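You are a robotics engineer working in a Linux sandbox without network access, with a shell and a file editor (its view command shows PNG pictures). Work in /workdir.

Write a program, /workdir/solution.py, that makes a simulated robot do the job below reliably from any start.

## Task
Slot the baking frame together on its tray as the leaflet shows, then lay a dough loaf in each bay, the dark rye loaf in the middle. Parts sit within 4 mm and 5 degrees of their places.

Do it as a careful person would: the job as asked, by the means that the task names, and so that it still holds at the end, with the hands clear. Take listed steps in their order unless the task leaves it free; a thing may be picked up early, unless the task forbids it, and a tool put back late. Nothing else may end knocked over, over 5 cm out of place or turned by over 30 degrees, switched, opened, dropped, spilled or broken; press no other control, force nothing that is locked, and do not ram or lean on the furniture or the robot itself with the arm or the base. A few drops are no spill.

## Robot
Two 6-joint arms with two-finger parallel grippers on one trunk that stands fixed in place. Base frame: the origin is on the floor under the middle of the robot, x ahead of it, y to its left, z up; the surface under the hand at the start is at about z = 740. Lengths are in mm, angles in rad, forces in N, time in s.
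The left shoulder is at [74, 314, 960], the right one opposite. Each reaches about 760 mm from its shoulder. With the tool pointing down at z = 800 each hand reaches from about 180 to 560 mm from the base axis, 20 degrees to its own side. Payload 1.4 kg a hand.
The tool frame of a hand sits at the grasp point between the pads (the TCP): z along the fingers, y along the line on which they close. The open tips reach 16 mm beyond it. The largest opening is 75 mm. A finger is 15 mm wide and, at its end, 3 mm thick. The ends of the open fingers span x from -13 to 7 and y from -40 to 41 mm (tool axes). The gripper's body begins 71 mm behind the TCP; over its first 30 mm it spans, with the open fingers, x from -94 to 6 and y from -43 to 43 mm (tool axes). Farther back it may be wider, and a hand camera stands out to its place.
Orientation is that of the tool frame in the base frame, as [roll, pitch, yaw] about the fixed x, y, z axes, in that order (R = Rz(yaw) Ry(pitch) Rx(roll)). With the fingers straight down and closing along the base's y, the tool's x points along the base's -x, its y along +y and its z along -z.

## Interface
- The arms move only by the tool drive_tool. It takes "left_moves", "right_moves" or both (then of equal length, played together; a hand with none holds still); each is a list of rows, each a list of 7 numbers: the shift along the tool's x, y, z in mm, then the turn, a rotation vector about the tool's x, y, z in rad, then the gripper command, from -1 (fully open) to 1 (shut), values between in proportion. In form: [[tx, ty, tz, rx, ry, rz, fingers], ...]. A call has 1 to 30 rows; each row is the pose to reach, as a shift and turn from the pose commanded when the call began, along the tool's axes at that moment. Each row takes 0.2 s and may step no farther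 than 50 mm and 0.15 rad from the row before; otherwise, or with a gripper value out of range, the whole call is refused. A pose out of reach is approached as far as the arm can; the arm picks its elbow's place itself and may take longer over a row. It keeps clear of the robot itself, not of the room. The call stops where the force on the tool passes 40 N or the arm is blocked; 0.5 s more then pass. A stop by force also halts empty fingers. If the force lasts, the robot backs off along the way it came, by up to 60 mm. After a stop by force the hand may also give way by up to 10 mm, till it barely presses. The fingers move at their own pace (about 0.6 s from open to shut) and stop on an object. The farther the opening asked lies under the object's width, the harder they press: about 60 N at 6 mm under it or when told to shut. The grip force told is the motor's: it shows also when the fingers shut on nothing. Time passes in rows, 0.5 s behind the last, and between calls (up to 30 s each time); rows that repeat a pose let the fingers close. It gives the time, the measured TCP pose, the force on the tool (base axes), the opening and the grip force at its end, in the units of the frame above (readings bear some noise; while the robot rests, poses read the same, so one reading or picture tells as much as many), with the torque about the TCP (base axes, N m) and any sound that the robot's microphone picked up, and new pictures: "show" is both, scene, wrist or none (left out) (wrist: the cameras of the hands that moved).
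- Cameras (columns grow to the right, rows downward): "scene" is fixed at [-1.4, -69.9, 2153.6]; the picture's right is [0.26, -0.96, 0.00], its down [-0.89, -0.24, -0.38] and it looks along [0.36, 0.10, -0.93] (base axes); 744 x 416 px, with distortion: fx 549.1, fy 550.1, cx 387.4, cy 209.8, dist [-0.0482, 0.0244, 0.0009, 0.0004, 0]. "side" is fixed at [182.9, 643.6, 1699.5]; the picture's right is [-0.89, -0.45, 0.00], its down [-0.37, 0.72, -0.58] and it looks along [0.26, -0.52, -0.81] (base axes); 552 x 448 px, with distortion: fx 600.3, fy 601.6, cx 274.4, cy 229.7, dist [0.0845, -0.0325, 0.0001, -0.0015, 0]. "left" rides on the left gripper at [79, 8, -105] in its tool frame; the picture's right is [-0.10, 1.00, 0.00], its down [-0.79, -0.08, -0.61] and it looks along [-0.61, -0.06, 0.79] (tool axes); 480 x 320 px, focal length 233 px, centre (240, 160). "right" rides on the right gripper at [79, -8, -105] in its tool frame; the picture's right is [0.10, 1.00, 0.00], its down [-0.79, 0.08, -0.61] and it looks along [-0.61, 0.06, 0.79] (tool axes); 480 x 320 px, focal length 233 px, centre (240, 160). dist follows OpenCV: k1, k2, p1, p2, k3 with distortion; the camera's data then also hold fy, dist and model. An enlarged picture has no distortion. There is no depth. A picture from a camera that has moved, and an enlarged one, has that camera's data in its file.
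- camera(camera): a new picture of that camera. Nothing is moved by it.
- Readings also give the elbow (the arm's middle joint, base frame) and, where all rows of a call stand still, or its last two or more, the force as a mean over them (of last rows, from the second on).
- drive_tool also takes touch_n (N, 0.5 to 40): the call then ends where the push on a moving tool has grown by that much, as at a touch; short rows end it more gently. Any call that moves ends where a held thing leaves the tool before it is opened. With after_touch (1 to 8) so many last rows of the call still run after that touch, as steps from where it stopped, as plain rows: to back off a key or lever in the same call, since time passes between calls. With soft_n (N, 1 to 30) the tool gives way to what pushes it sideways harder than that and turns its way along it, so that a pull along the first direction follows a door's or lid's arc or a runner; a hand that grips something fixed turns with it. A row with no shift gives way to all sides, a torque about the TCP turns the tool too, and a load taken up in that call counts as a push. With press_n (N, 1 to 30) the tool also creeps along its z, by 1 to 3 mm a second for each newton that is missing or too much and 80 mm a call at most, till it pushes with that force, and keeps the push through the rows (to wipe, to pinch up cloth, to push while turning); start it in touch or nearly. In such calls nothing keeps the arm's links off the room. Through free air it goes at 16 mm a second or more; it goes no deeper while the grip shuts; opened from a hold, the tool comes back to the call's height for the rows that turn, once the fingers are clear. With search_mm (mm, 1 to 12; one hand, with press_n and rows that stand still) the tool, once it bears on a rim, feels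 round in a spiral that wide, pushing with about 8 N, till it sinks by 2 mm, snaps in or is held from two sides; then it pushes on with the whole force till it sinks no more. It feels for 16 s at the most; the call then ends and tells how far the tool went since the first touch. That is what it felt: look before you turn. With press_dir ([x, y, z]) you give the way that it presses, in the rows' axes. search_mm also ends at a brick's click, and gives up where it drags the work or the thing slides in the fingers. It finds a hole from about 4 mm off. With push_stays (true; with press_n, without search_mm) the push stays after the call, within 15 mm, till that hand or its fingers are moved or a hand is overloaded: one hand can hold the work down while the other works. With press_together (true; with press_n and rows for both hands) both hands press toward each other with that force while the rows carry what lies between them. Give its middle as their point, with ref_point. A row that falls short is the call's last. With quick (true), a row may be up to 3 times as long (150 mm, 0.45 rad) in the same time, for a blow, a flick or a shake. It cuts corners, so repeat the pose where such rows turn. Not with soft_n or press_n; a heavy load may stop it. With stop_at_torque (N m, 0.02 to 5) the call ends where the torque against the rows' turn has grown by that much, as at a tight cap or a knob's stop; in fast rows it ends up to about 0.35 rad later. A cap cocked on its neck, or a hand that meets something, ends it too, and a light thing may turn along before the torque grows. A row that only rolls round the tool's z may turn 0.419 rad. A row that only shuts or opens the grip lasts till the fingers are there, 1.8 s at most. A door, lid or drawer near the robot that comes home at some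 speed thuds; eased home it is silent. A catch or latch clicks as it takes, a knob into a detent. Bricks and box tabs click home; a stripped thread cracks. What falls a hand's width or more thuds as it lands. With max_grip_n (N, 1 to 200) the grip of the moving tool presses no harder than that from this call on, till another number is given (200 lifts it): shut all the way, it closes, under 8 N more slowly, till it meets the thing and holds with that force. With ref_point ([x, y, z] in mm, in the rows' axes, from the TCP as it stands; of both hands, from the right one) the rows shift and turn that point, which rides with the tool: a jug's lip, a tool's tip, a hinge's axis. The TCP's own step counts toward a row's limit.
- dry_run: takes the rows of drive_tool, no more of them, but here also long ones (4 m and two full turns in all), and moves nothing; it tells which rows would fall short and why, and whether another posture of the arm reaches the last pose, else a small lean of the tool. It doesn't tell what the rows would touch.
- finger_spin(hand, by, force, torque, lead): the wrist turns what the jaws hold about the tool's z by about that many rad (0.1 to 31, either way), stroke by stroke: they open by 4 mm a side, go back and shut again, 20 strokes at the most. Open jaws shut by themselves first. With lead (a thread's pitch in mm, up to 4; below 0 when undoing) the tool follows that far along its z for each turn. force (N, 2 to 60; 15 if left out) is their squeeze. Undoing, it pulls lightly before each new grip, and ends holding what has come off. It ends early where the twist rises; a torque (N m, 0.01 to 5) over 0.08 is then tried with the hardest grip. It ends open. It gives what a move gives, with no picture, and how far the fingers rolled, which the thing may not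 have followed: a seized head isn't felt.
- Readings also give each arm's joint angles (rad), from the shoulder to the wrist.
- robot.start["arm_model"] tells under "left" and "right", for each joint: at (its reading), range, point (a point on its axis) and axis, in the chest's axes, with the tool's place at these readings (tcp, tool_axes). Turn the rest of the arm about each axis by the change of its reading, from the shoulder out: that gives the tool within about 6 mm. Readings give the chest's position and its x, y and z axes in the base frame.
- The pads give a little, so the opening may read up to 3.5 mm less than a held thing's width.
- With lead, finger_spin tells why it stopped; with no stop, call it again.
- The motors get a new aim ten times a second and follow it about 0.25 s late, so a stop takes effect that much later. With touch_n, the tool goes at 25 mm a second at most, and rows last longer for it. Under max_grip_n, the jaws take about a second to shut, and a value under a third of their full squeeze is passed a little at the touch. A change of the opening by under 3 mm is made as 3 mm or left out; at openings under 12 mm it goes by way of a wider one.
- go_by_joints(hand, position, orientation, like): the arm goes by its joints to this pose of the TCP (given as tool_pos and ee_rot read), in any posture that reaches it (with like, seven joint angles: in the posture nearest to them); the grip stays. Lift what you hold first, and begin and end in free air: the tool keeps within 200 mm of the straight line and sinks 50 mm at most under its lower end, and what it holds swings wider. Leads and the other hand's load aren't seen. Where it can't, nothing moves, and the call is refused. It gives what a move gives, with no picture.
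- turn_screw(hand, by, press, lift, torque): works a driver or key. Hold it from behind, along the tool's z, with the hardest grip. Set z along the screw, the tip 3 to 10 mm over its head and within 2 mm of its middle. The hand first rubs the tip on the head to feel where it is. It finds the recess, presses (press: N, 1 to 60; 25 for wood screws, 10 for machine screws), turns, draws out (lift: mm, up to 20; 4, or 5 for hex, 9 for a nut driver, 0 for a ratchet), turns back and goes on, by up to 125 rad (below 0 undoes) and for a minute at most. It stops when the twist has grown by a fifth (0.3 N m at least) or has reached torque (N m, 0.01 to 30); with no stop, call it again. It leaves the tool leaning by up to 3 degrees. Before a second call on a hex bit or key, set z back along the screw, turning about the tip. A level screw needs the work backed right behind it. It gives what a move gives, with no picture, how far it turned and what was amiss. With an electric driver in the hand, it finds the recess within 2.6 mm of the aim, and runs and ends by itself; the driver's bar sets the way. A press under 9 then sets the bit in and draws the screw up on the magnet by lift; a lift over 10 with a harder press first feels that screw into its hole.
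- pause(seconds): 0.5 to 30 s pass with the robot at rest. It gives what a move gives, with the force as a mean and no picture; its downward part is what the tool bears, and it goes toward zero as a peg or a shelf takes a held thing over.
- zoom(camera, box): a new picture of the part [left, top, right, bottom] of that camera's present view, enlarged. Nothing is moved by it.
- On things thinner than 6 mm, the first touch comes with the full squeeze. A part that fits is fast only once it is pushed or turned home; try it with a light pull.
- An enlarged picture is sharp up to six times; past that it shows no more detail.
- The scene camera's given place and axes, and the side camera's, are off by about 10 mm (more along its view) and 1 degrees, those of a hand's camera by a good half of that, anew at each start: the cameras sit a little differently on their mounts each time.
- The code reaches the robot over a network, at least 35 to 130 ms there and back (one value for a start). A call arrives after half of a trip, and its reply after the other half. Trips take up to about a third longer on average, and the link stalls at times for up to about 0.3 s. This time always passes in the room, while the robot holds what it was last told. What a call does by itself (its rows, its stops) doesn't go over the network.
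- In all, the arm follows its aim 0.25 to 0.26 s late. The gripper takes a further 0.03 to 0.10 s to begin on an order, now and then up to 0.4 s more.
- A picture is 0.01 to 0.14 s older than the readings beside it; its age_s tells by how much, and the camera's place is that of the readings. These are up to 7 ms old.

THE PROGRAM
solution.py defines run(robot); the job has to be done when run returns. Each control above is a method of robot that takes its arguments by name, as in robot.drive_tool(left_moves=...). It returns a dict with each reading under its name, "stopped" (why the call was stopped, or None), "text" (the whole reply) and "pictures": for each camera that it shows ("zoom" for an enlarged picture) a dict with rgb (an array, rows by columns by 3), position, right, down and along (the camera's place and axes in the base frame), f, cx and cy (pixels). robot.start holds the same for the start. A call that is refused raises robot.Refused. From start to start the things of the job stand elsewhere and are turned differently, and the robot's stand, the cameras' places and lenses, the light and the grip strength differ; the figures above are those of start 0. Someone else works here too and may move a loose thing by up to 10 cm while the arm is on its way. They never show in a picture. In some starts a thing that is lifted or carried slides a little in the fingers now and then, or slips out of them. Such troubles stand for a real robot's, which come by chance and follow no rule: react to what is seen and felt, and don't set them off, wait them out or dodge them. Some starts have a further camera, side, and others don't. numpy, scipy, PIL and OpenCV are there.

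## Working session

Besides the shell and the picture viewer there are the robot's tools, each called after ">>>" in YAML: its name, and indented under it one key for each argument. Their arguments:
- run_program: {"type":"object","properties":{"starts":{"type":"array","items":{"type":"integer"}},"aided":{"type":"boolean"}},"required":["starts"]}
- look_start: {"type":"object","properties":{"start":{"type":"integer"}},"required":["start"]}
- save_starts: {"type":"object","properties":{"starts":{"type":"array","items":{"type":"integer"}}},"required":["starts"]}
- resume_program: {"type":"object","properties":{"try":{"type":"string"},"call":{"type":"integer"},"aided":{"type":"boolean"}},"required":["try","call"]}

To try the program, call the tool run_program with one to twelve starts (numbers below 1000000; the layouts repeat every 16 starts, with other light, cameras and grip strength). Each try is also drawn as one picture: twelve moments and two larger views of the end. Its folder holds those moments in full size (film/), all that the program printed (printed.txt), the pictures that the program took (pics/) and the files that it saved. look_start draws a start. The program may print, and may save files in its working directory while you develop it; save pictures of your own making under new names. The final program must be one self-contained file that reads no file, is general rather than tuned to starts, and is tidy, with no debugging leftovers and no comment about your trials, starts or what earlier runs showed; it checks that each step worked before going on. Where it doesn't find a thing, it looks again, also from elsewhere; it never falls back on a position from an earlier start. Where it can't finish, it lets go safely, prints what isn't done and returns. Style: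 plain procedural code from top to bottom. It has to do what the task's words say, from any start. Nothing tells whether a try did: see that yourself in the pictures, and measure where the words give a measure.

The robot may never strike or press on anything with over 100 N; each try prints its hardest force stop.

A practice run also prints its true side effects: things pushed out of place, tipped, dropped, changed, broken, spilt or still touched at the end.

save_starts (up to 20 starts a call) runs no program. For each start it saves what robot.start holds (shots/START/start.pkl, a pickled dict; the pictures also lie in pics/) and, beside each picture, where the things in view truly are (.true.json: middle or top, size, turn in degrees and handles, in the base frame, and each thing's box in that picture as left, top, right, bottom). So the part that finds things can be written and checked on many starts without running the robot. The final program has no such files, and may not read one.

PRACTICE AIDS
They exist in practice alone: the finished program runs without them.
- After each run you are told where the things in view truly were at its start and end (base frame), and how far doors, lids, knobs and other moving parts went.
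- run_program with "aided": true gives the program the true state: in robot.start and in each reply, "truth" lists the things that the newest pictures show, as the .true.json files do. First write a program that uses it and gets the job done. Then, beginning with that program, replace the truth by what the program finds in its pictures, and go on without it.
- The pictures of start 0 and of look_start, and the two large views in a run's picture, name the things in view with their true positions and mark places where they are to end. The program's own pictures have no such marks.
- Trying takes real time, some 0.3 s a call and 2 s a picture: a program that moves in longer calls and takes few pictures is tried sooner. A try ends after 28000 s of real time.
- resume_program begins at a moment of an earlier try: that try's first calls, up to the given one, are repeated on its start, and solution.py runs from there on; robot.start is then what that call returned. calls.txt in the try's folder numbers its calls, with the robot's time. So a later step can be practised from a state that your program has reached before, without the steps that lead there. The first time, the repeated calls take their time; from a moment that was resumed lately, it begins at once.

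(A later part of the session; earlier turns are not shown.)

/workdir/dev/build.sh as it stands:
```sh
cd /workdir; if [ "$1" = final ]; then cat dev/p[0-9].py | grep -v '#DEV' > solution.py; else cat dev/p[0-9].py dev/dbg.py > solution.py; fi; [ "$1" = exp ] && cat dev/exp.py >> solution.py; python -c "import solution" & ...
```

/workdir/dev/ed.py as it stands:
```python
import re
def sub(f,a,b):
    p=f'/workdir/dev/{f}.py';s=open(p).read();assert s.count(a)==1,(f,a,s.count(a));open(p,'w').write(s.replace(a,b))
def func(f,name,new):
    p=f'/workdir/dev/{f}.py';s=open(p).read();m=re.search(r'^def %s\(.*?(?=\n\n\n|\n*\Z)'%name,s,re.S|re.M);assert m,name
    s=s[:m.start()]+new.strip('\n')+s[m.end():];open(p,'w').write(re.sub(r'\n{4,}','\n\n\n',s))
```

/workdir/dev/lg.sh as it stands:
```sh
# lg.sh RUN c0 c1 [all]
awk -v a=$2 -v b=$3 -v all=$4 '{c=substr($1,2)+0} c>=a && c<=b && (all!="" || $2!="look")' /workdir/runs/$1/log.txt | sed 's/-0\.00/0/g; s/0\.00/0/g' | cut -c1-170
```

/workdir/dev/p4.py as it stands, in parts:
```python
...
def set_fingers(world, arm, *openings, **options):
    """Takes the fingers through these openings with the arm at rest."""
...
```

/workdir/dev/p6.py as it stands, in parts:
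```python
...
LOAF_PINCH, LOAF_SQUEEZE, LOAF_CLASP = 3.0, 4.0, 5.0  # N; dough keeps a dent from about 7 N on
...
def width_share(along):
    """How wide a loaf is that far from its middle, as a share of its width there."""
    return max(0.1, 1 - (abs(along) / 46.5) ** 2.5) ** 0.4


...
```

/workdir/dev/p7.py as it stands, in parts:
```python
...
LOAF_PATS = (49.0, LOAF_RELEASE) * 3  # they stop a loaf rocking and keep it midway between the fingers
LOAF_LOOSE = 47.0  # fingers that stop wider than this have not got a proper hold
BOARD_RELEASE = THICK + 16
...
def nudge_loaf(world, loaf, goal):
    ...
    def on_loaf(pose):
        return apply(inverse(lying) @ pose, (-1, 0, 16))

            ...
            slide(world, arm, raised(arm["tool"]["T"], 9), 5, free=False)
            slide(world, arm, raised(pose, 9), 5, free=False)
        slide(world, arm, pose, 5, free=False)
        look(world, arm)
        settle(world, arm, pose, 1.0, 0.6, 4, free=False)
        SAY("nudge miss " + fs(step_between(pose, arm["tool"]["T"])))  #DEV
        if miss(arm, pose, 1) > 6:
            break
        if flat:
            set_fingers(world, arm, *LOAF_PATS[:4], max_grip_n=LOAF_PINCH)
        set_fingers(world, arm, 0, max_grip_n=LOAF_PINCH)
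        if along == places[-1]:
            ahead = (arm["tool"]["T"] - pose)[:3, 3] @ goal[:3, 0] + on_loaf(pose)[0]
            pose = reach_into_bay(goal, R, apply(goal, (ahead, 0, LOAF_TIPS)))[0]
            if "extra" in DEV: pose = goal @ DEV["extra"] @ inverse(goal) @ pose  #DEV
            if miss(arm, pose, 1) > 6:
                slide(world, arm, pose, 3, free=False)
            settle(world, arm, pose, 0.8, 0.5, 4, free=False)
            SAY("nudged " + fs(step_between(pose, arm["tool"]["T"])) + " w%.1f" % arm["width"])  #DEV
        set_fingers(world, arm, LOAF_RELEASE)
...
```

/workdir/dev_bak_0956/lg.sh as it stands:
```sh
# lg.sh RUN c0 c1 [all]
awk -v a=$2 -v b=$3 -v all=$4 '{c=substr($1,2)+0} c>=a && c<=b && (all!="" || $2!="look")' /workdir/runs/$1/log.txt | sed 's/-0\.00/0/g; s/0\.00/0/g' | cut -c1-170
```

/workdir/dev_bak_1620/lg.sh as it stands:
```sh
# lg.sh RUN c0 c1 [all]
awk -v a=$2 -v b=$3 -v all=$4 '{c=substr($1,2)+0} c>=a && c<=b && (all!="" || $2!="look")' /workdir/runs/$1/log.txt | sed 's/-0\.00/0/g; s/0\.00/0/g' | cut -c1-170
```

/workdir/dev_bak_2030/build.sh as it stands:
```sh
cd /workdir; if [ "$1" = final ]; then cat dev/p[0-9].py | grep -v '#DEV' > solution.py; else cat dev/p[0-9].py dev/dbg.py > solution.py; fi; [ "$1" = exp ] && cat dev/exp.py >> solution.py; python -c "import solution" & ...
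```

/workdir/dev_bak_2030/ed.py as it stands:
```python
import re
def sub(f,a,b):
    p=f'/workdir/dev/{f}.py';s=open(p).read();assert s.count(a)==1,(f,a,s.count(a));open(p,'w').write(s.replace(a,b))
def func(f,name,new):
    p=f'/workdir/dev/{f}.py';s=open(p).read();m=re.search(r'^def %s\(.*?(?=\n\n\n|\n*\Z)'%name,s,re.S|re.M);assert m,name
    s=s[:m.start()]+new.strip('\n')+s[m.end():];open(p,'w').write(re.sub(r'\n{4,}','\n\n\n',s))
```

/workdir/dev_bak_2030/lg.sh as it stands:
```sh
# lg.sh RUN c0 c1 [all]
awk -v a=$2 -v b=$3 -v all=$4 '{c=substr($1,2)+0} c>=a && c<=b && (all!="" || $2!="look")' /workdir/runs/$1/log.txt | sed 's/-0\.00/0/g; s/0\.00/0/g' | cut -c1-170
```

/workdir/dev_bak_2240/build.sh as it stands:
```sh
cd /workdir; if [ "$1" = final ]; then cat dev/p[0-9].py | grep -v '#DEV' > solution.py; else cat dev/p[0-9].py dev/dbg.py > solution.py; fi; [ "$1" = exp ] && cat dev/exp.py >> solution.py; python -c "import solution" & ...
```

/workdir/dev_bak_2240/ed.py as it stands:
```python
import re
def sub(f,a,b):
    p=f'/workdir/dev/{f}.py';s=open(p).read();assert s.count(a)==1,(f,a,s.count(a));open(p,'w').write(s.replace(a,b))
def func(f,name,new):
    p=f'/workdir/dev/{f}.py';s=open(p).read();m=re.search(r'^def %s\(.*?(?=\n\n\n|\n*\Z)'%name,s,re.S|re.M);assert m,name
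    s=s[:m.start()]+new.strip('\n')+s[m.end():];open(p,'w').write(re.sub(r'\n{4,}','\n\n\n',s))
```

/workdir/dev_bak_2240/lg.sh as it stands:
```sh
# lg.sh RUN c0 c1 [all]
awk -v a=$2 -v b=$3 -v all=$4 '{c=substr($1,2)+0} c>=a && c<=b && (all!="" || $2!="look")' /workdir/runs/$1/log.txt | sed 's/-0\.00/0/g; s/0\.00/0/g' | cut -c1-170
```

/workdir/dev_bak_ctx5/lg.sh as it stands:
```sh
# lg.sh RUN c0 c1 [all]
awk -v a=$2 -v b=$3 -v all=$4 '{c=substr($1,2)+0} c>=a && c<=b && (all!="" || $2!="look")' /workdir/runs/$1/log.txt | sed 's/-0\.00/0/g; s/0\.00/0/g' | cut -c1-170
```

```bash
cd /workdir; cat > /tmp/e4.py <<'EOF'
exec(open('/workdir/dev/ed.py').read())
sub('p7','''        if flat:
            set_fingers(world, arm, *LOAF_PATS[:4], max_grip_n=LOAF_PINCH)
        set_fingers(world, arm, 0, max_grip_n=LOAF_PINCH)
''','''        nip = LOAF_NIP * width_share(on_loaf(pose)[0]) * flat
        set_fingers(world, arm, *LOAF_PATS[:4 * flat], nip, max_grip_n=LOAF_PINCH)
''')
sub('p7','''LOAF_LOOSE = 47.0''','''LOAF_NIP = 46.5  # fingers that shut farther on a loaf in its bay squeeze it out
LOAF_LOOSE = 47.0''')
EOF
python /tmp/e4.py; sh dev/lg.sh 080_start1018 440 690 | cut -c1-200; sh dev/lg.sh 080_start189 225 430 | grep -v "miss\|hand" | cut -c1-200
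```

```text
c444 stray cross 66/129 -> 96/99 [2.9 0.0 -24.7 | 0.04 -0.06 0.21]
c444 in hand [0.5 0.4 -24.6 | 0 -0.58 0.24] w10.9 f57.6
c453 z802 miss 1.2 [-0.3 0.4 -3.0 | 0.65 0.23 0.04]
c462 z775 miss 1.3 [-0.9 0.0 -2.7 | 0.68 0.35 0]
c468 z778 miss 0.8 [0.1 0.0 0.8 | 0.55 0.30 0.02]
c469 dipped [0.6 0.9 -11.4 | 1.65 -0.30 -0.45]
c472 seated [0.1 -0.2 -0.3 | 0.09 0.16 0.17]
c476 left at [-0.4 -0.1 -0.0 | 0 0 0.20]
c476 == drag R0(u20 t-0)[-3.2 -1.7 -0.0 | 0.03 0 0.30]
c484 grip miss 14.6
c491 before  l(2.9 -1.4 1.0) l(1.3 -1.0 0.9) c(-2.9 -1.9 0.3) c(-1.9 -2.2 0.4) c(-0.8 -2.2 0.5) c(1.2 -2.5 0.8) w(inf inf inf) r(inf inf inf) w(inf inf inf)
c500 inspect l(2.4 -1.4 0.9) l(1.1 -1.1 0.9) c(-3.2 -1.5 0.4) c(-1.9 -1.7 0.4) c(-0.4 -1.8 0.4) c(1.4 -2.0 0.8) w(inf inf inf) r(inf inf inf) w(inf inf inf)
c500 == drag R0(u20 t-0)[-3.2 -1.5 -0.0 | 0.01 0 0.38]
c508 grip miss 13.0
c515 before  l(2.7 -1.4 0.9) l(1.1 -1.0 0.9) c(-2.9 -1.8 0.3) c(-1.9 -2.1 0.3) c(-0.8 -2.1 0.4) c(1.1 -2.4 0.8) w(inf inf inf) r(inf inf inf) w(inf inf inf)
c524 inspect l(2.3 -1.4 0.9) l(1.0 -1.1 0.9) c(-3.2 -1.4 0.4) c(-1.9 -1.6 0.4) c(-0.5 -1.7 0.5) c(1.4 -1.9 0.8) w(inf inf inf) r(inf inf inf) w(inf inf inf)
c524 == drag R0(u20 t-0)[-3.2 -1.4 -0.0 | 0.01 0 0.39]
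c534 grip miss 0.6
c545 z744 miss 2.6 [-2.3 -1.0 -1.2 | -0.18 0.44 0.17]
c554 z744 miss 2.4 [-2.1 -1.1 -1.1 | -0.14 0.45 0.09]
c563 z745 miss 2.0 [-1.7 -0.9 -1.0 | -0.09 0.37 0.11]
c571 before  l(2.0 -0.7 0.6) l(1.0 -0.3 0.6) c(-1.7 -1.3 0.2) c(-1.4 -1.9 0.3) c(-0.5 -1.9 0.4) c(1.1 -1.9 0.6) w(inf inf inf) r(inf inf inf) w(inf inf inf)
c580 inspect l(1.8 -0.7 0.6) l(0.7 -0.4 0.6) c(-1.8 -1.0 0.3) c(-1.3 -1.5 0.4) c(-0.2 -1.6 0.4) c(1.4 -1.6 0.6) w(inf inf inf) r(inf inf inf) w(inf inf inf)
c580 == white 88.0 R0(u5 t8)
c589 grip miss 0.8
c590 shut w45.2 f3.6
c594 in hand [-0.4 -0.1 -2.5 | 0.01 0.40 -0.55] w45.2 f4.0
c598 z793 miss 1.1 [0.6 0.5 -2.6 | 0.08 -0.39 0.10]
c604 z757 miss 0.7 [-0.3 0.2 1.4 | 0.10 -0.20 0.24]
c610 left at [0.1 0.1 0.0 | 0 0 -0.49]
c610 == rye 0.0 R0(u3 t-0)
c619 grip miss 1.9
c620 shut w46.3 f3.6
c624 in hand [-1.8 -0.1 1.2 | 0.02 1.55 0.39] w46.3 f3.4
c628 z798 miss 2.9 [1.3 -2.1 0.5 | 0.10 0.49 0.60]
c631 z798 miss 1.3 [0.0 -0.5 0.3 | 0.68 0.92 0.59]
c640 z756 miss 0.7 [0.4 0.1 -1.4 | -0.51 -0.62 -0.17]
c646 left at [0.8 -1.6 0.0 | 0 0 0.59]
c646 == white -88.0 R0(u3 t-0)
c655 grip miss 1.5
c656 shut w46.6 f3.1
c660 in hand [1.1 -0.0 -1.1 | 0 -0.67 0.41] w46.6 f2.6
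c665 z795 miss 0.7 [0.4 0.6 -0.5 | 0.43 0.01 0]
c669 z755 miss 1.3 [0.0 -1.2 -0.9 | -0.01 -0.11 -0.08]
c675 left at [-0.3 -0.2 0.0 | 0 0 -0.14]
c678 before  l(2.2 -0.6 0.5) l(0.7 -0.4 0.5) c(-1.7 -1.7 0.6) c(-1.4 -1.9 0.6) c(-0.3 -1.3 0.6) c(0.7 -1.6 0.5) w(-0.6 -1.8 2.4) r(1.0 -2.6 1.2) w(-0.3 -1.7 0.4)
c687 inspect l(2.3 -0.6 0.5) l(0.9 -0.5 0.5) c(-1.8 -1.6 0.7) c(-1.3 -2.0 0.6) c(-0.1 -1.3 0.6) c(0.9 -1.5 0.5) w(-0.6 -1.2 1.0) r(0.5 -2.5 1.3) w(-0.7 -1.9 0.4)
c687 == nudge L5(u5 t8)[-0.6 0.4 0.0 | 0 0 0.39]
c227 seated [0.2 -0.8 0.6 | -0.22 -0.73 -0.04]
c232 left at [-0.1 -1.0 0.0 | 0 0 0.24]
c232 == drag R0(u20 t-0)[0.1 -3.1 0.0 | 0 0 -0.39]
c273 before  l(0.8 0.4 -0.0) l(0.8 0.6 -0.2) c(0.9 -1.1 0.1) c(1.7 -1.2 0.1) c(1.1 -1.5 0.1) c(1.3 -1.1 -0.1) w(inf inf inf) r(inf inf inf) w(inf inf inf)
c284 inspect l(1.2 0.0 -0.3) l(1.4 0.2 -0.3) c(0.9 -1.5 -0.1) c(0.9 -1.6 -0.2) c(0.5 -1.8 -0.2) c(-0.4 -1.4 -0.4) w(inf inf inf) r(inf inf inf) w(inf inf inf)
c284 == white 88.0 R0(u5 t8)
c295 SEARCH
c298 == white 88.0 R7(u3 t-0)
c309 shut w45.2 f3.8
c325 left at [-0.0 0.1 0.0 | 0 0 -0.27]
c325 == rye 0.0 R14(u-4 t-8)
c333 shut w45.6 f3.7
c337 stray cross 27/56 -> 28/56 [0.0 0.0 -0.0 | 0 0 -0.13]
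c352 left at [0.1 -1.0 -0.0 | 0 0 -0.72]
c352 == drag R3(u20 t-0)[-0.4 -2.3 0.0 | 0 0 -0.35]
c372 stray cross 62/104 -> 86/91 [-3.5 0.1 -0.0 | 0 0 0.26]
c388 before  l(0.3 -3.6 0.7) l(0.7 -3.3 0.6) c(-4.5 -0.8 -0.1) c(-3.9 -1.1 -0.1) c(-3.1 -1.2 0.1) c(-1.3 -0.9 -0.1) w(0.1 -1.3 -0.2) r(-0.7 -2.1 -1.5) w(inf inf inf)
c399 inspect l(0.8 -3.4 0.6) l(1.0 -3.2 0.6) c(-4.5 -1.0 -0.1) c(-3.8 -1.2 -0.1) c(-2.9 -1.4 -0.1) c(-1.3 -1.1 -0.3) w(0.2 -1.8 0.1) r(-0.0 -2.3 -1.7) w(inf inf inf)
c399 == drag R0(u20 t-0)[-4.5 -1.0 0.0 | -0.01 0 -0.07]
```

```bash
cd /workdir; sh dev/lg.sh 080_start1018 476 536 1| cut -c1-150; python - <<'EOF'
import pickle,numpy as np
np.set_printoptions(suppress=True,linewidth=200,precision=3)
M,L=pickle.load(open('runs/080_start1018/log.pkl','rb'))
for m in M:
    if 477<=m['c']<=486 or 525<=m['c']<=536: print(m['c'],m['h'],m['T'][:3,3].round(1),(m['cmd']-m['q']),np.array(m['f']),m['w'])
EOF
```

```text
c476   look 776/818 317/336 r d[-0.5 -1.0 0.2 | 0.11 0.02 0.01] c:0.94
c476 left at [-0.4 -0.1 -0.0 | 0 0 0.20]
c476 == drag R0(u20 t-0)[-3.2 -1.7 -0.0 | 0.03 0 0.30]
c479   look 610/620 530/546 r d[-1.8 0.4 -1.2 | -0.05 -0.30 0.03] c:0.94
c481   look 498/529 r d[0.4 0.1 0.2 | 0.03 0.06 -0.06]
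c484   look 441/505 r d[0.3 0.5 0.2 | 0.05 0.01 -0.04]
c484 grip miss 14.6
c488   look 703/724 563/585 r d[-0.6 0.4 -0.1 | -0.08 -0.11 -0.02] c:0.94 l:0.92 l:0.95 c:0.95 c:0.93 c:0.96
c491 before  l(2.9 -1.4 1.0) l(1.3 -1.0 0.9) c(-2.9 -1.9 0.3) c(-1.9 -2.2 0.4) c(-0.8 -2.2 0.5) c(1.2 -2.5 0.8) w(inf inf inf) r(inf inf inf) w(inf in
c494   look 732/768 431/455 l d[-0.9 1.3 -0.1 | -0.23 -0.10 -0.06] t:0.95
c498   look 702/750 474/492 r d[-0.4 -1.8 0.1 | 0.16 -0.09 0.32] t:0.95
c500 inspect l(2.4 -1.4 0.9) l(1.1 -1.1 0.9) c(-3.2 -1.5 0.4) c(-1.9 -1.7 0.4) c(-0.4 -1.8 0.4) c(1.4 -2.0 0.8) w(inf inf inf) r(inf inf inf) w(inf in
c500 == drag R0(u20 t-0)[-3.2 -1.5 -0.0 | 0.01 0 0.38]
c503   look 612/622 541/557 r d[-0.5 -0.1 0.4 | -0.07 -0.06 0.02] c:0.94
c505   look 497/525 r d[0.6 0.0 -0.2 | -0.03 0.10 0]
c508   look 441/493 r d[-0.0 0.1 -0.4 | 0 0.05 0.01]
c508 grip miss 13.0
c512   look 701/718 537/554 r d[-0.2 0.7 0.0 | -0.07 -0.07 -0.07] c:0.94 l:0.92 l:0.95 c:0.94 c:0.94 c:0.96
c515 before  l(2.7 -1.4 0.9) l(1.1 -1.0 0.9) c(-2.9 -1.8 0.3) c(-1.9 -2.1 0.3) c(-0.8 -2.1 0.4) c(1.1 -2.4 0.8) w(inf inf inf) r(inf inf inf) w(inf in
c518   look 734/765 436/462 l d[-0.0 0.1 0.1 | -0.07 -0.03 -0.06] t:0.95
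c522   look 715/758 474/493 r d[0.4 -0.8 0.2 | 0.08 0.03 0.13] t:0.95
c524 inspect l(2.3 -1.4 0.9) l(1.0 -1.1 0.9) c(-3.2 -1.4 0.4) c(-1.9 -1.6 0.4) c(-0.5 -1.7 0.5) c(1.4 -1.9 0.8) w(inf inf inf) r(inf inf inf) w(inf in
c524 == drag R0(u20 t-0)[-3.2 -1.4 -0.0 | 0.01 0 0.39]
c527   look 623/634 528/544 r d[-0.2 -0.3 0.2 | 0.04 -0.02 0.02] c:0.95
c529   look 505/521 r d[0.4 0.2 -0.2 | -0.04 0.08 -0.02]
c532   look 448/501 r d[0.3 0.6 -0.4 | -0.01 0.04 -0.10]
c534 grip miss 0.6
477 right [ 332.4 -155.9  831.9] [-0.005  0.017  0.003  0.018  0.013  0.013] [0.8 0.5 1.3] 24.8
480 right [ 334.6 -154.6  811.6] [-0.006  0.016  0.01  -0.008  0.009  0.01 ] [-1.   1.3  2.3] 24.8
482 right [ 339.  -154.9  821.6] [-0.001 -0.017 -0.004  0.013 -0.014 -0.012] [ 3.8  1.3 -1.8] 24.8
483 right [ 331.6 -156.4  772.8] [-0.004  0.019  0.001 -0.005  0.008 -0.006] [-2.5  0.3  2.4] 24.8
485 right [ 332.3 -155.7  810.6] [-0.005 -0.023 -0.018  0.013  0.001  0.009] [ 0.   0.8 -2.8] 24.8
486 right [ 332.1 -155.9  843.8] [-0.005 -0.017 -0.024  0.014 -0.002  0.01 ] [-1.3  0.8 -2.7] 24.8
525 right [ 339.9 -154.9  839.5] [ 0.008  0.02  -0.024  0.018  0.007 -0.013] [-6.3 -3.6  0.3] 26.2
528 right [ 337.1 -154.7  815.7] [ 0.008  0.015  0.013 -0.013 -0.01  -0.01 ] [-0.6 -0.9  2.1] 26.2
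530 right [ 337.9 -154.1  818.7] [ 0.001 -0.022 -0.008  0.002 -0.001  0.011] [ 3.  -0.1 -2.8] 26.2
531 right [ 337.9 -155.7  779.7] [-0.003  0.016  0.011 -0.01  -0.007 -0.01 ] [ 0.5 -0.5  2.7] 26.2
533 right [ 338.4 -154.   781.7] [-0.001 -0.024 -0.006  0.003  0.012  0.014] [ 3.2 -0.4 -2.7] 26.2
534 right [ 338.6 -153.8  783.5] [ 0.001 -0.022 -0.006  0.014  0.001 -0.01 ] [ 4.   0.9 -3.1] 26.2
535 right [ 338.5 -153.5  783.7] [ 0.001 -0.021 -0.006  0.014  0.001 -0.006] [3.8 0.5 0. ] 11.5
536 right [ 337.5 -154.5  784.4] [-0.003 -0.023  0.008  0.004  0.009 -0.012] [ 6.   2.7 -0.3] 11.5
```

```bash
cd /workdir; sh dev/build.sh final; python dev/unused.py; awk 'length>120' solution.py; cp solution.py solution_081_final_untested.py; sh dev/build.sh
```

```text
2391 solution.py
unused top: ['run']
tooth_grip shadows {'take'}
plan_handover unused {'row'}
run UNDEFINED {'trouble'}
2502 solution.py
```

>>> run_program:
  starts: [409,412,402,414,406,400,415,411,413,401,403,405]
  aided: true

```text
start 409: the program ran to its end; ended at 1189 s after 732 calls; force stops 0; side effects: none; picture: runs/081_start409/film.png
truly, at the start (base frame, mm): frame baking tray middle [492.0, 57.0, 748.0], turned -101.0 degrees; long frame side middle [659.0, 72.0, 767.0], turned -90.0 degrees; long frame side middle [704.0, 71.0, 767.0], turned -92.0 degrees; frame cross board middle [480.0, 270.0, 767.0], turned 0.0 degrees; frame cross board middle [557.0, 330.0, 767.0], turned -13.0 degrees; frame cross board middle [550.0, 382.0, 767.0], turned 3.0 degrees; frame cross board middle [469.0, 433.0, 767.0], turned 9.0 degrees; rye dough loaf middle [433.0, -232.0, 771.0], turned -126.0 degrees; white dough loaf middle [661.0, -195.0, 771.0], turned 7.0 degrees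; white dough loaf middle [680.0, -320.0, 771.0], turned 17.0 degrees; floured loaf board middle [559.0, -260.0, 746.0], turned -98.0 degrees
truly, at the end (base frame, mm): frame baking tray middle [492.0, 57.0, 748.0], turned -101.0 degrees; long frame side middle [555.0, 43.0, 771.0], turned -101.0 degrees; long frame side middle [431.0, 68.0, 771.0], turned -101.0 degrees; frame cross board middle [485.0, 12.0, 771.0], turned -11.0 degrees; frame cross board middle [467.0, -74.0, 771.0], turned -11.0 degrees; frame cross board middle [519.0, 185.0, 771.0], turned -11.0 degrees; frame cross board middle [502.0, 98.0, 771.0], turned -11.0 degrees; rye dough loaf middle [491.0, 55.0, 763.0], turned 168.0 degrees; white dough loaf middle [509.0, 143.0, 763.0], turned -10.0 degrees; white dough loaf middle [475.0, -30.0, 763.0], turned -10.0 degrees
The frame is together and the loaves are in their bays.
calls 732 real 1540

start 412: the program ran to its end; ended at 1221 s after 765 calls; force stops 0; side effects: none; picture: runs/081_start412/film.png
truly, at the start (base frame, mm): frame baking tray middle [478.0, -84.0, 748.0], turned -97.0 degrees; long frame side middle [646.0, -115.0, 767.0], turned -95.0 degrees; long frame side middle [690.0, -92.0, 767.0], turned -90.0 degrees; frame cross board middle [544.0, 129.0, 767.0], turned -2.0 degrees; frame cross board middle [565.0, 177.0, 767.0], turned 2.0 degrees; frame cross board middle [604.0, 248.0, 767.0], turned -5.0 degrees; frame cross board middle [513.0, 339.0, 767.0], turned 25.0 degrees; rye dough loaf middle [392.0, -478.0, 765.0], turned -80.0 degrees; white dough loaf middle [456.0, -342.0, 771.0], turned -77.0 degrees; white dough loaf middle [694.0, -362.0, 767.0], turned -107.0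 degrees; floured loaf board middle [541.0, -398.0, 746.0], turned -84.0 degrees
truly, at the end (base frame, mm): frame baking tray middle [478.0, -84.0, 748.0], turned -97.0 degrees; long frame side middle [541.0, -92.0, 771.0], turned -97.0 degrees; long frame side middle [414.0, -77.0, 771.0], turned -97.0 degrees; frame cross board middle [462.0, -215.0, 772.0], turned -7.0 degrees; frame cross board middle [482.0, -41.0, 771.0], turned -7.0 degrees; frame cross board middle [472.0, -129.0, 772.0], turned -7.0 degrees; frame cross board middle [492.0, 46.0, 771.0], turned -7.0 degrees; rye dough loaf middle [477.0, -84.0, 763.0], turned -7.0 degrees; white dough loaf middle [487.0, 2.0, 763.0], turned -6.0 degrees; white dough loaf middle [468.0, -171.0, 763.0], turned 174.0 degrees
The frame is together and the loaves are in their bays.
calls 765 real 1560

start 402: the program ran to its end; ended at 902 s after 565 calls; force stops 0; side effects: none; picture: runs/081_start402/film.png
truly, at the start (base frame, mm): frame baking tray middle [434.0, 7.0, 748.0], turned -87.0 degrees; long frame side middle [586.0, -40.0, 767.0], turned -96.0 degrees; long frame side middle [665.0, -44.0, 767.0], turned -77.0 degrees; frame cross board middle [525.0, 231.0, 767.0], turned -11.0 degrees; frame cross board middle [493.0, 283.0, 767.0], turned 6.0 degrees; frame cross board middle [489.0, 346.0, 767.0], turned -7.0 degrees; frame cross board middle [490.0, 427.0, 767.0], turned -22.0 degrees; rye dough loaf middle [411.0, -289.0, 771.0], turned 58.0 degrees; white dough loaf middle [531.0, -311.0, 771.0], turned -92.0 degrees; white dough loaf middle [712.0, -313.0, 759.0], turned 133.0 degrees; floured loaf board middle [531.0, -311.0, 746.0], turned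 -87.0 degrees
truly, at the end (base frame, mm): frame baking tray middle [434.0, 7.0, 748.0], turned -87.0 degrees; long frame side middle [498.0, 8.0, 771.0], turned -87.0 degrees; long frame side middle [371.0, 3.0, 771.0], turned -87.0 degrees; frame cross board middle [427.0, 137.0, 771.0], turned 3.0 degrees; frame cross board middle [437.0, -39.0, 771.0], turned 3.0 degrees; frame cross board middle [441.0, -127.0, 771.0], turned 3.0 degrees; frame cross board middle [432.0, 49.0, 771.0], turned 3.0 degrees; rye dough loaf middle [433.0, 5.0, 763.0], turned 2.0 degrees; white dough loaf middle [428.0, 93.0, 763.0], turned -178.0 degrees; white dough loaf middle [438.0, -82.0, 763.0], turned -178.0 degrees
The frame is together and the loaves are in their bays.
calls 565 real 1229

start 414: the program ran to its end; ended at 1102 s after 677 calls; force stops 0; side effects: none; picture: runs/081_start414/film.png
truly, at the start (base frame, mm): frame baking tray middle [424.0, 68.0, 748.0], turned -81.0 degrees; long frame side middle [594.0, 77.0, 767.0], turned -93.0 degrees; long frame side middle [671.0, 54.0, 767.0], turned -81.0 degrees; frame cross board middle [577.0, 282.0, 767.0], turned 1.0 degrees; frame cross board middle [543.0, 340.0, 767.0], turned -8.0 degrees; frame cross board middle [463.0, 397.0, 767.0], turned -1.0 degrees; frame cross board middle [518.0, 471.0, 767.0], turned 10.0 degrees; rye dough loaf middle [369.0, -354.0, 771.0], turned 107.0 degrees; white dough loaf middle [454.0, -293.0, 771.0], turned -96.0 degrees; white dough loaf middle [615.0, -287.0, 766.0], turned -131.0 degrees; floured loaf board middle [454.0, -293.0, 746.0], turned -91.0 degrees
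truly, at the end (base frame, mm): frame baking tray middle [424.0, 68.0, 748.0], turned -81.0 degrees; long frame side middle [487.0, 76.0, 771.0], turned -82.0 degrees; long frame side middle [362.0, 58.0, 771.0], turned -82.0 degrees; frame cross board middle [418.0, 111.0, 771.0], turned 8.0 degrees; frame cross board middle [406.0, 197.0, 771.0], turned 8.0 degrees; frame cross board middle [431.0, 23.0, 772.0], turned 8.0 degrees; frame cross board middle [443.0, -63.0, 772.0], turned 8.0 degrees; rye dough loaf middle [424.0, 66.0, 763.0], turned -171.0 degrees; white dough loaf middle [411.0, 154.0, 763.0], turned -172.0 degrees; white dough loaf middle [437.0, -19.0, 763.0], turned -170.0 degrees; floured loaf board middle [454.0, -293.0, 746.0], turned -91.0 degrees
The frame is together and the loaves are in their bays.
calls 677 real 1451

start 406: the program ran to its end; ended at 1029 s after 613 calls; force stops 0; side effects: none; picture: runs/081_start406/film.png
truly, at the start (base frame, mm): frame baking tray middle [464.0, -71.0, 748.0], turned -90.0 degrees; long frame side middle [609.0, -122.0, 767.0], turned -92.0 degrees; long frame side middle [647.0, -77.0, 767.0], turned -91.0 degrees; frame cross board middle [428.0, 139.0, 767.0], turned 1.0 degrees; frame cross board middle [537.0, 195.0, 767.0], turned 1.0 degrees; frame cross board middle [544.0, 252.0, 767.0], turned 5.0 degrees; frame cross board middle [533.0, 313.0, 767.0], turned 13.0 degrees; rye dough loaf middle [354.0, -498.0, 771.0], turned 105.0 degrees; white dough loaf middle [469.0, -428.0, 771.0], turned -77.0 degrees; white dough loaf middle [635.0, -387.0, 759.0], turned -76.0 degrees; floured loaf board middle [469.0, -428.0, 746.0], turned -72.0 degrees
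truly, at the end (base frame, mm): frame baking tray middle [464.0, -71.0, 748.0], turned -90.0 degrees; long frame side middle [529.0, -71.0, 771.0], turned -90.0 degrees; long frame side middle [402.0, -71.0, 771.0], turned -90.0 degrees; frame cross board middle [466.0, -203.0, 771.0], turned 0.0 degrees; frame cross board middle [465.0, -115.0, 771.0], turned 0.0 degrees; frame cross board middle [466.0, -27.0, 772.0], turned 0.0 degrees; frame cross board middle [465.0, 60.0, 772.0], turned 0.0 degrees; rye dough loaf middle [464.0, -71.0, 763.0], turned -180.0 degrees; white dough loaf middle [463.0, 17.0, 763.0], turned -1.0 degrees; white dough loaf middle [463.0, -159.0, 763.0], turned 0.0 degrees; floured loaf board middle [467.0, -429.0, 746.0], turned -72.0 degrees
The frame is together and the loaves are in their bays.
calls 613 real 1366

start 400: the program ran to its end; ended at 729 s after 429 calls; force stops 0; side effects: none; picture: runs/081_start400/film.png
truly, at the start (base frame, mm): frame baking tray middle [451.0, 9.0, 748.0], turned -95.0 degrees; long frame side middle [605.0, 34.0, 767.0], turned -92.0 degrees; long frame side middle [651.0, 73.0, 767.0], turned -88.0 degrees; frame cross board middle [465.0, 236.0, 767.0], turned 2.0 degrees; frame cross board middle [426.0, 304.0, 767.0], turned 0.0 degrees; frame cross board middle [476.0, 346.0, 767.0], turned 4.0 degrees; frame cross board middle [486.0, 422.0, 767.0], turned 18.0 degrees; rye dough loaf middle [386.0, -242.0, 771.0], turned -83.0 degrees; white dough loaf middle [543.0, -290.0, 771.0], turned 139.0 degrees; white dough loaf middle [703.0, -278.0, 759.0], turned 150.0 degrees; floured loaf board middle [515.0, -283.0, 746.0], turned -86.0 degrees
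truly, at the end (base frame, mm): frame baking tray middle [451.0, 9.0, 748.0], turned -95.0 degrees; long frame side middle [514.0, 3.0, 771.0], turned -95.0 degrees; long frame side middle [387.0, 15.0, 771.0], turned -95.0 degrees; frame cross board middle [438.0, -123.0, 772.0], turned -6.0 degrees; frame cross board middle [446.0, -35.0, 771.0], turned -6.0 degrees; frame cross board middle [455.0, 52.0, 771.0], turned -6.0 degrees; frame cross board middle [463.0, 140.0, 772.0], turned -6.0 degrees; rye dough loaf middle [450.0, 10.0, 763.0], turned -6.0 degrees; white dough loaf middle [442.0, -77.0, 763.0], turned 174.0 degrees; white dough loaf middle [459.0, 96.0, 763.0], turned 173.0 degrees
The frame is together and the loaves are in their bays.
calls 429 real 954

start 415: the program ran to its end; ended at 799 s after 508 calls; force stops 0; side effects: none; picture: runs/081_start415/film.png
truly, at the start (base frame, mm): frame baking tray middle [430.0, -109.0, 748.0], turned 73.0 degrees; long frame side middle [597.0, -112.0, 767.0], turned -90.0 degrees; long frame side middle [649.0, -72.0, 767.0], turned -94.0 degrees; frame cross board middle [508.0, 132.0, 767.0], turned 3.0 degrees; frame cross board middle [495.0, 188.0, 767.0], turned -9.0 degrees; frame cross board middle [511.0, 250.0, 767.0], turned -7.0 degrees; frame cross board middle [512.0, 322.0, 767.0], turned 7.0 degrees; rye dough loaf middle [314.0, -384.0, 759.0], turned -92.0 degrees; white dough loaf middle [577.0, -395.0, 771.0], turned 114.0 degrees; white dough loaf middle [691.0, -371.0, 759.0], turned 166.0 degrees; floured loaf board middle [508.0, -417.0, 746.0], turned -82.0 degrees
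truly, at the end (base frame, mm): frame baking tray middle [430.0, -109.0, 748.0], turned 73.0 degrees; long frame side middle [492.0, -128.0, 771.0], turned -107.0 degrees; long frame side middle [371.0, -91.0, 771.0], turned -107.0 degrees; frame cross board middle [392.0, -235.0, 772.0], turned -17.0 degrees; frame cross board middle [419.0, -151.0, 771.0], turned -17.0 degrees; frame cross board middle [445.0, -67.0, 771.0], turned -17.0 degrees; frame cross board middle [470.0, 17.0, 771.0], turned -17.0 degrees; rye dough loaf middle [430.0, -108.0, 763.0], turned -17.0 degrees; white dough loaf middle [455.0, -25.0, 763.0], turned 162.0 degrees; white dough loaf middle [405.0, -192.0, 763.0], turned 163.0 degrees; floured loaf board middle [508.0, -417.0, 746.0], turned -82.0 degrees
The frame is together and the loaves are in their bays.
calls 508 real 1080

start 411: the program ran to its end; ended at 1125 s after 520 calls; force stops 0; side effects: none; picture: runs/081_start411/film.png
truly, at the start (base frame, mm): frame baking tray middle [307.0, -78.0, 748.0], turned -93.0 degrees; long frame side middle [473.0, -95.0, 767.0], turned -81.0 degrees; long frame side middle [543.0, -47.0, 767.0], turned -89.0 degrees; frame cross board middle [304.0, 168.0, 767.0], turned 15.0 degrees; frame cross board middle [365.0, 231.0, 767.0], turned -9.0 degrees; frame cross board middle [341.0, 297.0, 767.0], turned -2.0 degrees; frame cross board middle [279.0, 385.0, 767.0], turned 37.0 degrees; rye dough loaf middle [162.0, -447.0, 759.0], turned 2.0 degrees; white dough loaf middle [309.0, -290.0, 766.0], turned -174.0 degrees; white dough loaf middle [447.0, -437.0, 771.0], turned 55.0 degrees; floured loaf board middle [344.0, -388.0, 746.0], turned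 -83.0 degrees; baking frame leaflet middle [699.0, 18.0, 873.0], turned -83.0 degrees
truly, at the end (base frame, mm): frame baking tray middle [307.0, -78.0, 748.0], turned -93.0 degrees; long frame side middle [371.0, -82.0, 771.0], turned -93.0 degrees; long frame side middle [244.0, -74.0, 771.0], turned -93.0 degrees; frame cross board middle [300.0, -210.0, 771.0], turned -4.0 degrees; frame cross board middle [310.0, -34.0, 772.0], turned -4.0 degrees; frame cross board middle [305.0, -122.0, 771.0], turned -4.0 degrees; frame cross board middle [315.0, 53.0, 772.0], turned -4.0 degrees; rye dough loaf middle [162.0, -449.0, 759.0], turned 2.0 degrees; white dough loaf middle [315.0, 9.0, 763.0], turned 179.0 degrees; white dough loaf middle [448.0, -437.0, 771.0], turned 55.0 degrees; floured loaf board middle [344.0, -388.0, 746.0], turned -83.0 degrees
Not in place: the long side -64 mm from the tray's middle; the cross board -132 mm from the tray's middle; the cross board -44 mm from the tray's middle; the cross board +44 mm from the tray's middle; the cross board +132 mm from the tray's middle; the white loaf +88 mm from the tray's middle; the rye loaf +0 mm from the tray's middle; the white loaf -88 mm from the tray's middle.
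calls 520 real 1428

start 413: the program ran to its end; ended at 970 s after 530 calls; force stops 0; side effects: none; picture: runs/081_start413/film.png
truly, at the start (base frame, mm): frame baking tray middle [314.0, -106.0, 748.0], turned -87.0 degrees; long frame side middle [473.0, -71.0, 767.0], turned -97.0 degrees; long frame side middle [580.0, -114.0, 767.0], turned -80.0 degrees; frame cross board middle [348.0, 122.0, 767.0], turned -9.0 degrees; frame cross board middle [401.0, 187.0, 767.0], turned -7.0 degrees; frame cross board middle [436.0, 245.0, 767.0], turned -1.0 degrees; frame cross board middle [364.0, 318.0, 767.0], turned -19.0 degrees; rye dough loaf middle [259.0, -450.0, 766.0], turned -11.0 degrees; white dough loaf middle [222.0, -350.0, 759.0], turned -87.0 degrees; white dough loaf middle [526.0, -433.0, 771.0], turned 142.0 degrees; floured loaf board middle [435.0, -460.0, 746.0], turned -109.0 degrees; baking frame leaflet middle [739.0, 9.0, 873.0], turned -94.0 degrees
truly, at the end (base frame, mm): frame baking tray middle [314.0, -106.0, 748.0], turned -87.0 degrees; long frame side middle [377.0, -101.0, 771.0], turned -87.0 degrees; long frame side middle [251.0, -108.0, 771.0], turned -87.0 degrees; frame cross board middle [321.0, -237.0, 771.0], turned 3.0 degrees; frame cross board middle [312.0, -60.0, 771.0], turned 3.0 degrees; frame cross board middle [317.0, -148.0, 771.0], turned 3.0 degrees; frame cross board middle [307.0, 27.0, 771.0], turned 3.0 degrees; rye dough loaf middle [315.0, -105.0, 763.0], turned 2.0 degrees; white dough loaf middle [318.0, -192.0, 763.0], turned 3.0 degrees; white dough loaf middle [310.0, -18.0, 763.0], turned -177.0 degrees; floured loaf board middle [435.0, -460.0,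 746.0], turned -109.0 degrees
The frame is together and the loaves are in their bays.
calls 530 real 1167

start 401: the program ran to its end; ended at 727 s after 455 calls; force stops 0; side effects: none; picture: runs/081_start401/film.png
truly, at the start (base frame, mm): frame baking tray middle [383.0, -108.0, 748.0], turned 87.0 degrees; long frame side middle [520.0, -115.0, 767.0], turned -93.0 degrees; long frame side middle [574.0, -4.0, 767.0], turned -92.0 degrees; frame cross board middle [338.0, 110.0, 767.0], turned -3.0 degrees; frame cross board middle [522.0, 191.0, 767.0], turned 3.0 degrees; frame cross board middle [405.0, 241.0, 767.0], turned -4.0 degrees; frame cross board middle [452.0, 332.0, 767.0], turned 26.0 degrees; rye dough loaf middle [285.0, -390.0, 765.0], turned 112.0 degrees; white dough loaf middle [482.0, -369.0, 771.0], turned -120.0 degrees; white dough loaf middle [626.0, -378.0, 765.0], turned 159.0 degrees; floured loaf board middle [454.0, -412.0, 746.0], turned -82.0 degrees
truly, at the end (base frame, mm): frame baking tray middle [383.0, -108.0, 748.0], turned 87.0 degrees; long frame side middle [447.0, -113.0, 771.0], turned -94.0 degrees; long frame side middle [320.0, -105.0, 771.0], turned -94.0 degrees; frame cross board middle [375.0, -240.0, 772.0], turned -4.0 degrees; frame cross board middle [387.0, -65.0, 771.0], turned -4.0 degrees; frame cross board middle [381.0, -152.0, 771.0], turned -4.0 degrees; frame cross board middle [392.0, 23.0, 771.0], turned -4.0 degrees; rye dough loaf middle [383.0, -107.0, 763.0], turned 174.0 degrees; white dough loaf middle [387.0, -20.0, 763.0], turned 175.0 degrees; white dough loaf middle [377.0, -197.0, 763.0], turned 177.0 degrees; floured loaf board middle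 [454.0, -412.0, 746.0], turned -82.0 degrees
The frame is together and the loaves are in their bays.
calls 455 real 1011

start 403: the program ran to its end; ended at 1023 s after 527 calls; force stops 0; side effects: none; picture: runs/081_start403/film.png
truly, at the start (base frame, mm): frame baking tray middle [378.0, -137.0, 748.0], turned -82.0 degrees; long frame side middle [543.0, -104.0, 767.0], turned -87.0 degrees; long frame side middle [610.0, -64.0, 767.0], turned -82.0 degrees; frame cross board middle [481.0, 87.0, 767.0], turned 6.0 degrees; frame cross board middle [409.0, 145.0, 767.0], turned 4.0 degrees; frame cross board middle [413.0, 195.0, 767.0], turned 5.0 degrees; frame cross board middle [522.0, 265.0, 767.0], turned -22.0 degrees; rye dough loaf middle [297.0, -505.0, 767.0], turned 124.0 degrees; white dough loaf middle [416.0, -407.0, 771.0], turned 71.0 degrees; white dough loaf middle [594.0, -387.0, 768.0], turned -34.0 degrees; floured loaf board middle [446.0, -435.0, 746.0], turned -84.0 degrees
truly, at the end (base frame, mm): frame baking tray middle [378.0, -137.0, 748.0], turned -82.0 degrees; long frame side middle [442.0, -129.0, 771.0], turned -82.0 degrees; long frame side middle [316.0, -146.0, 771.0], turned -82.0 degrees; frame cross board middle [396.0, -268.0, 771.0], turned 8.0 degrees; frame cross board middle [385.0, -180.0, 772.0], turned 8.0 degrees; frame cross board middle [373.0, -94.0, 771.0], turned 8.0 degrees; frame cross board middle [361.0, -6.0, 771.0], turned 8.0 degrees; rye dough loaf middle [379.0, -137.0, 763.0], turned -174.0 degrees; white dough loaf middle [366.0, -50.0, 763.0], turned 8.0 degrees; white dough loaf middle [388.0, -225.0, 763.0], turned 10.0 degrees; floured loaf board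 middle [446.0, -435.0, 746.0], turned -84.0 degrees
The frame is together and the loaves are in their bays.
calls 527 real 1205

start 405: the program ran to its end; ended at 2128 s after 1073 calls; force stops 0; side effects: frame loaf0 on the floor; picture: runs/081_start405/film.png
truly, at the start (base frame, mm): frame baking tray middle [415.0, -20.0, 748.0], turned -88.0 degrees; long frame side middle [549.0, -42.0, 767.0], turned -87.0 degrees; long frame side middle [629.0, -21.0, 767.0], turned -95.0 degrees; frame cross board middle [447.0, 189.0, 767.0], turned 6.0 degrees; frame cross board middle [392.0, 237.0, 767.0], turned 6.0 degrees; frame cross board middle [350.0, 284.0, 767.0], turned -6.0 degrees; frame cross board middle [588.0, 318.0, 767.0], turned 6.0 degrees; rye dough loaf middle [273.0, -378.0, 771.0], turned -68.0 degrees; white dough loaf middle [367.0, -387.0, 771.0], turned -60.0 degrees; white dough loaf middle [538.0, -321.0, 771.0], turned 61.0 degrees; floured loaf board middle [408.0, -358.0, 746.0], turned -72.0 degrees
truly, at the end (base frame, mm): frame baking tray middle [415.0, -20.0, 748.0], turned -88.0 degrees; long frame side middle [478.0, -18.0, 771.0], turned -88.0 degrees; long frame side middle [351.0, -21.0, 771.0], turned -88.0 degrees; frame cross board middle [418.0, -151.0, 772.0], turned 2.0 degrees; frame cross board middle [416.0, -64.0, 772.0], turned 2.0 degrees; frame cross board middle [413.0, 24.0, 771.0], turned 2.0 degrees; frame cross board middle [411.0, 112.0, 771.0], turned 2.0 degrees; rye dough loaf middle [-233.0, -591.0, 19.0], turned 180.0 degrees; white dough loaf middle [416.0, -108.0, 763.0], turned 2.0 degrees; white dough loaf middle [413.0, 67.0, 763.0], turned 2.0 degrees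; floured loaf board middle [408.0, -358.0, 746.0], turned -72.0 degrees
Not in place: the rye loaf +0 mm from the tray's middle.
calls 1073 real 2158
```

```bash
cd /workdir; sh dev/lg.sh 081_start411 255 530 | cut -c1-190 | grep -v " z[0-9]"
```

```text
c257 left at [0.1 -0.4 0.0 | 0 0 0.37]
c257 == white 88.0 R0(u3 t-0)
c265 grip miss 1.0
c266 shut w45.9 f3.4
c270 in hand [-0.1 -0.2 2.8 | 0.03 3.25 -0.04] w45.5 f3.2
c285 left at [-3.2 0.8 0.0 | 0 0 2.92]
c291 found rye 0.89 0.75 (172.1 -445.0 743.0) yaw 3.39 tilt 1.6 0.9
c299 examined rye 67/78 (171.1 -445.2 738.9) yaw 4.63 tilt 1.3 1.5
c299 hover -3.0
c299 == rye 0.0 X
c305 == detour R24(u-9 t-32 l12) (300.0 -410.0 752.0) yaw 45.00 tilt 0.0 0.0
c314 grip miss 2.1
c315 shut w44.9 f3.4
c315 skim inf
c316 SHORT row 3 (row 3: the arm would meet the robot's body; short by 4.0 mm and 0.0 rad)
c316 PUT FAILED
c317 SHORT row 1 (row 1: the arm would meet the robot's body; short by 6.0 mm and 0.035 rad)
c317 set aside 1.0 (300.0 -410.0 752.0) yaw 45.00 tilt 0.0 0.0
c317 skim inf
c318 SHORT row 1 (row 1: the arm would meet the robot's body; short by 6.0 mm and 0.035 rad)
c322 SEARCH
c333 examined rye 70/77 (171.7 -447.6 741.3) yaw 3.32 tilt 8.5 0.2
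c333 hover -3.8
c333 == rye 0.0 X
c339 == detour R32(u-5 t-39) (300.0 -380.0 752.0) yaw 22.50 tilt 0.0 0.0
c346 grip miss 1.4
c347 shut w45.9 f3.4
c347 skim inf
c348 SHORT row 3 (row 3: the arm would meet the robot's body; short by 5.0 mm and 0.0 rad)
c348 PUT FAILED
c349 SHORT row 1 (row 1: the arm would meet the robot's body; short by 8.0 mm and 0.017 rad)
c350 set aside 0.8 (300.0 -380.0 752.0) yaw 22.50 tilt 0.0 0.0
c350 skim inf
c351 SHORT row 1 (row 1: the arm would meet the robot's body; short by 8.0 mm and 0.017 rad)
c355 SEARCH
c359 lost long 0 0/110
c359 lost cross 0 0/34
c359 lost cross 0 0/38
c359 found long 0.83 0.80 (247.0 -71.9 740.0) yaw 87.25 tilt 0.0 0.0
c359 found cross 0.74 0.83 (303.7 -207.2 740.0) yaw 176.62 tilt 0.0 0.0
c359 found cross 0.77 0.80 (316.2 58.6 740.0) yaw 177.12 tilt 0.0 0.0
c368 examined cross 0/0 (90.8 -195.6 814.9) yaw 70.65 tilt 16.3 -19.0
c378 examined cross 0/0 (80.6 -153.8 803.6) yaw 80.31 tilt 6.6 -14.2
c387 examined rye 51/78 (170.0 -449.2 739.4) yaw 7.27 tilt -2.8 0.0
c387 hover -3.1
c396 examined long 207/303 (247.3 -69.4 740.1) yaw 87.37 tilt 0.1 -0.2
c405 examined cross 212/238 (302.8 -208.5 751.7) yaw 176.97 tilt 0.3 0.1
c414 examined cross 221/284 (316.2 56.8 742.5) yaw 177.10 tilt 0.5 1.4
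c424 examined white 0/0 (66.6 -54.8 751.3) yaw 83.71 tilt -15.2 0.0
c424 hover -1.8
c424 == long -63.5 X
c431 == detour X (201.7 -117.5 744.0) yaw 87.14 tilt 0.0 0.0
c431 == long -63.5 X
c437 == detour X (201.7 -117.5 744.0) yaw 87.16 tilt 0.0 0.0
c437 == long -63.5 X
c443 == detour X (201.7 -117.5 744.0) yaw 87.18 tilt 0.0 0.0
c443 == long -63.5 X
c449 == detour X (201.8 -117.5 744.0) yaw 87.19 tilt 0.0 0.0
c449 == long -63.5 X
c455 == detour X (201.8 -117.5 744.0) yaw 87.20 tilt 0.0 0.0
c455 == long -63.5 X
c461 == detour X (201.8 -117.5 744.0) yaw 87.21 tilt 0.0 0.0
c461 == long -63.5 X
c467 == detour X (201.8 -117.5 744.0) yaw 87.22 tilt 0.0 0.0
c467 == long -63.5 X
c473 == detour X (201.8 -117.4 744.0) yaw 87.23 tilt 0.0 0.0
c473 == long -63.5 X
c480 == detour X (201.8 -117.4 744.0) yaw 87.24 tilt 0.0 0.0
c480 == long -63.5 X
c486 == detour X (201.8 -117.4 744.0) yaw 87.25 tilt 0.0 0.0
c486 == long -63.5 X
c493 == detour X (201.8 -117.4 744.0) yaw 87.26 tilt 0.0 0.0
c493 == long -63.5 X
c500 == detour X (201.8 -117.4 744.0) yaw 87.27 tilt 0.0 0.0
c500 == long -63.5 X
c507 == detour X (201.8 -117.4 744.0) yaw 87.28 tilt 0.0 0.0
c507 == long -63.5 X
c513 == detour X (201.8 -117.4 744.0) yaw 87.29 tilt 0.0 0.0
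c513 == long -63.5 X
c519 == detour X (201.8 -117.4 744.0) yaw 87.30 tilt 0.0 0.0
c520 FINAL l(inf inf inf) l(0.7 0.7 -0.5) c(inf inf inf) c(inf inf inf) c(inf inf inf) c(inf inf inf) w(inf inf inf) r(inf inf inf) w(inf inf inf)
```

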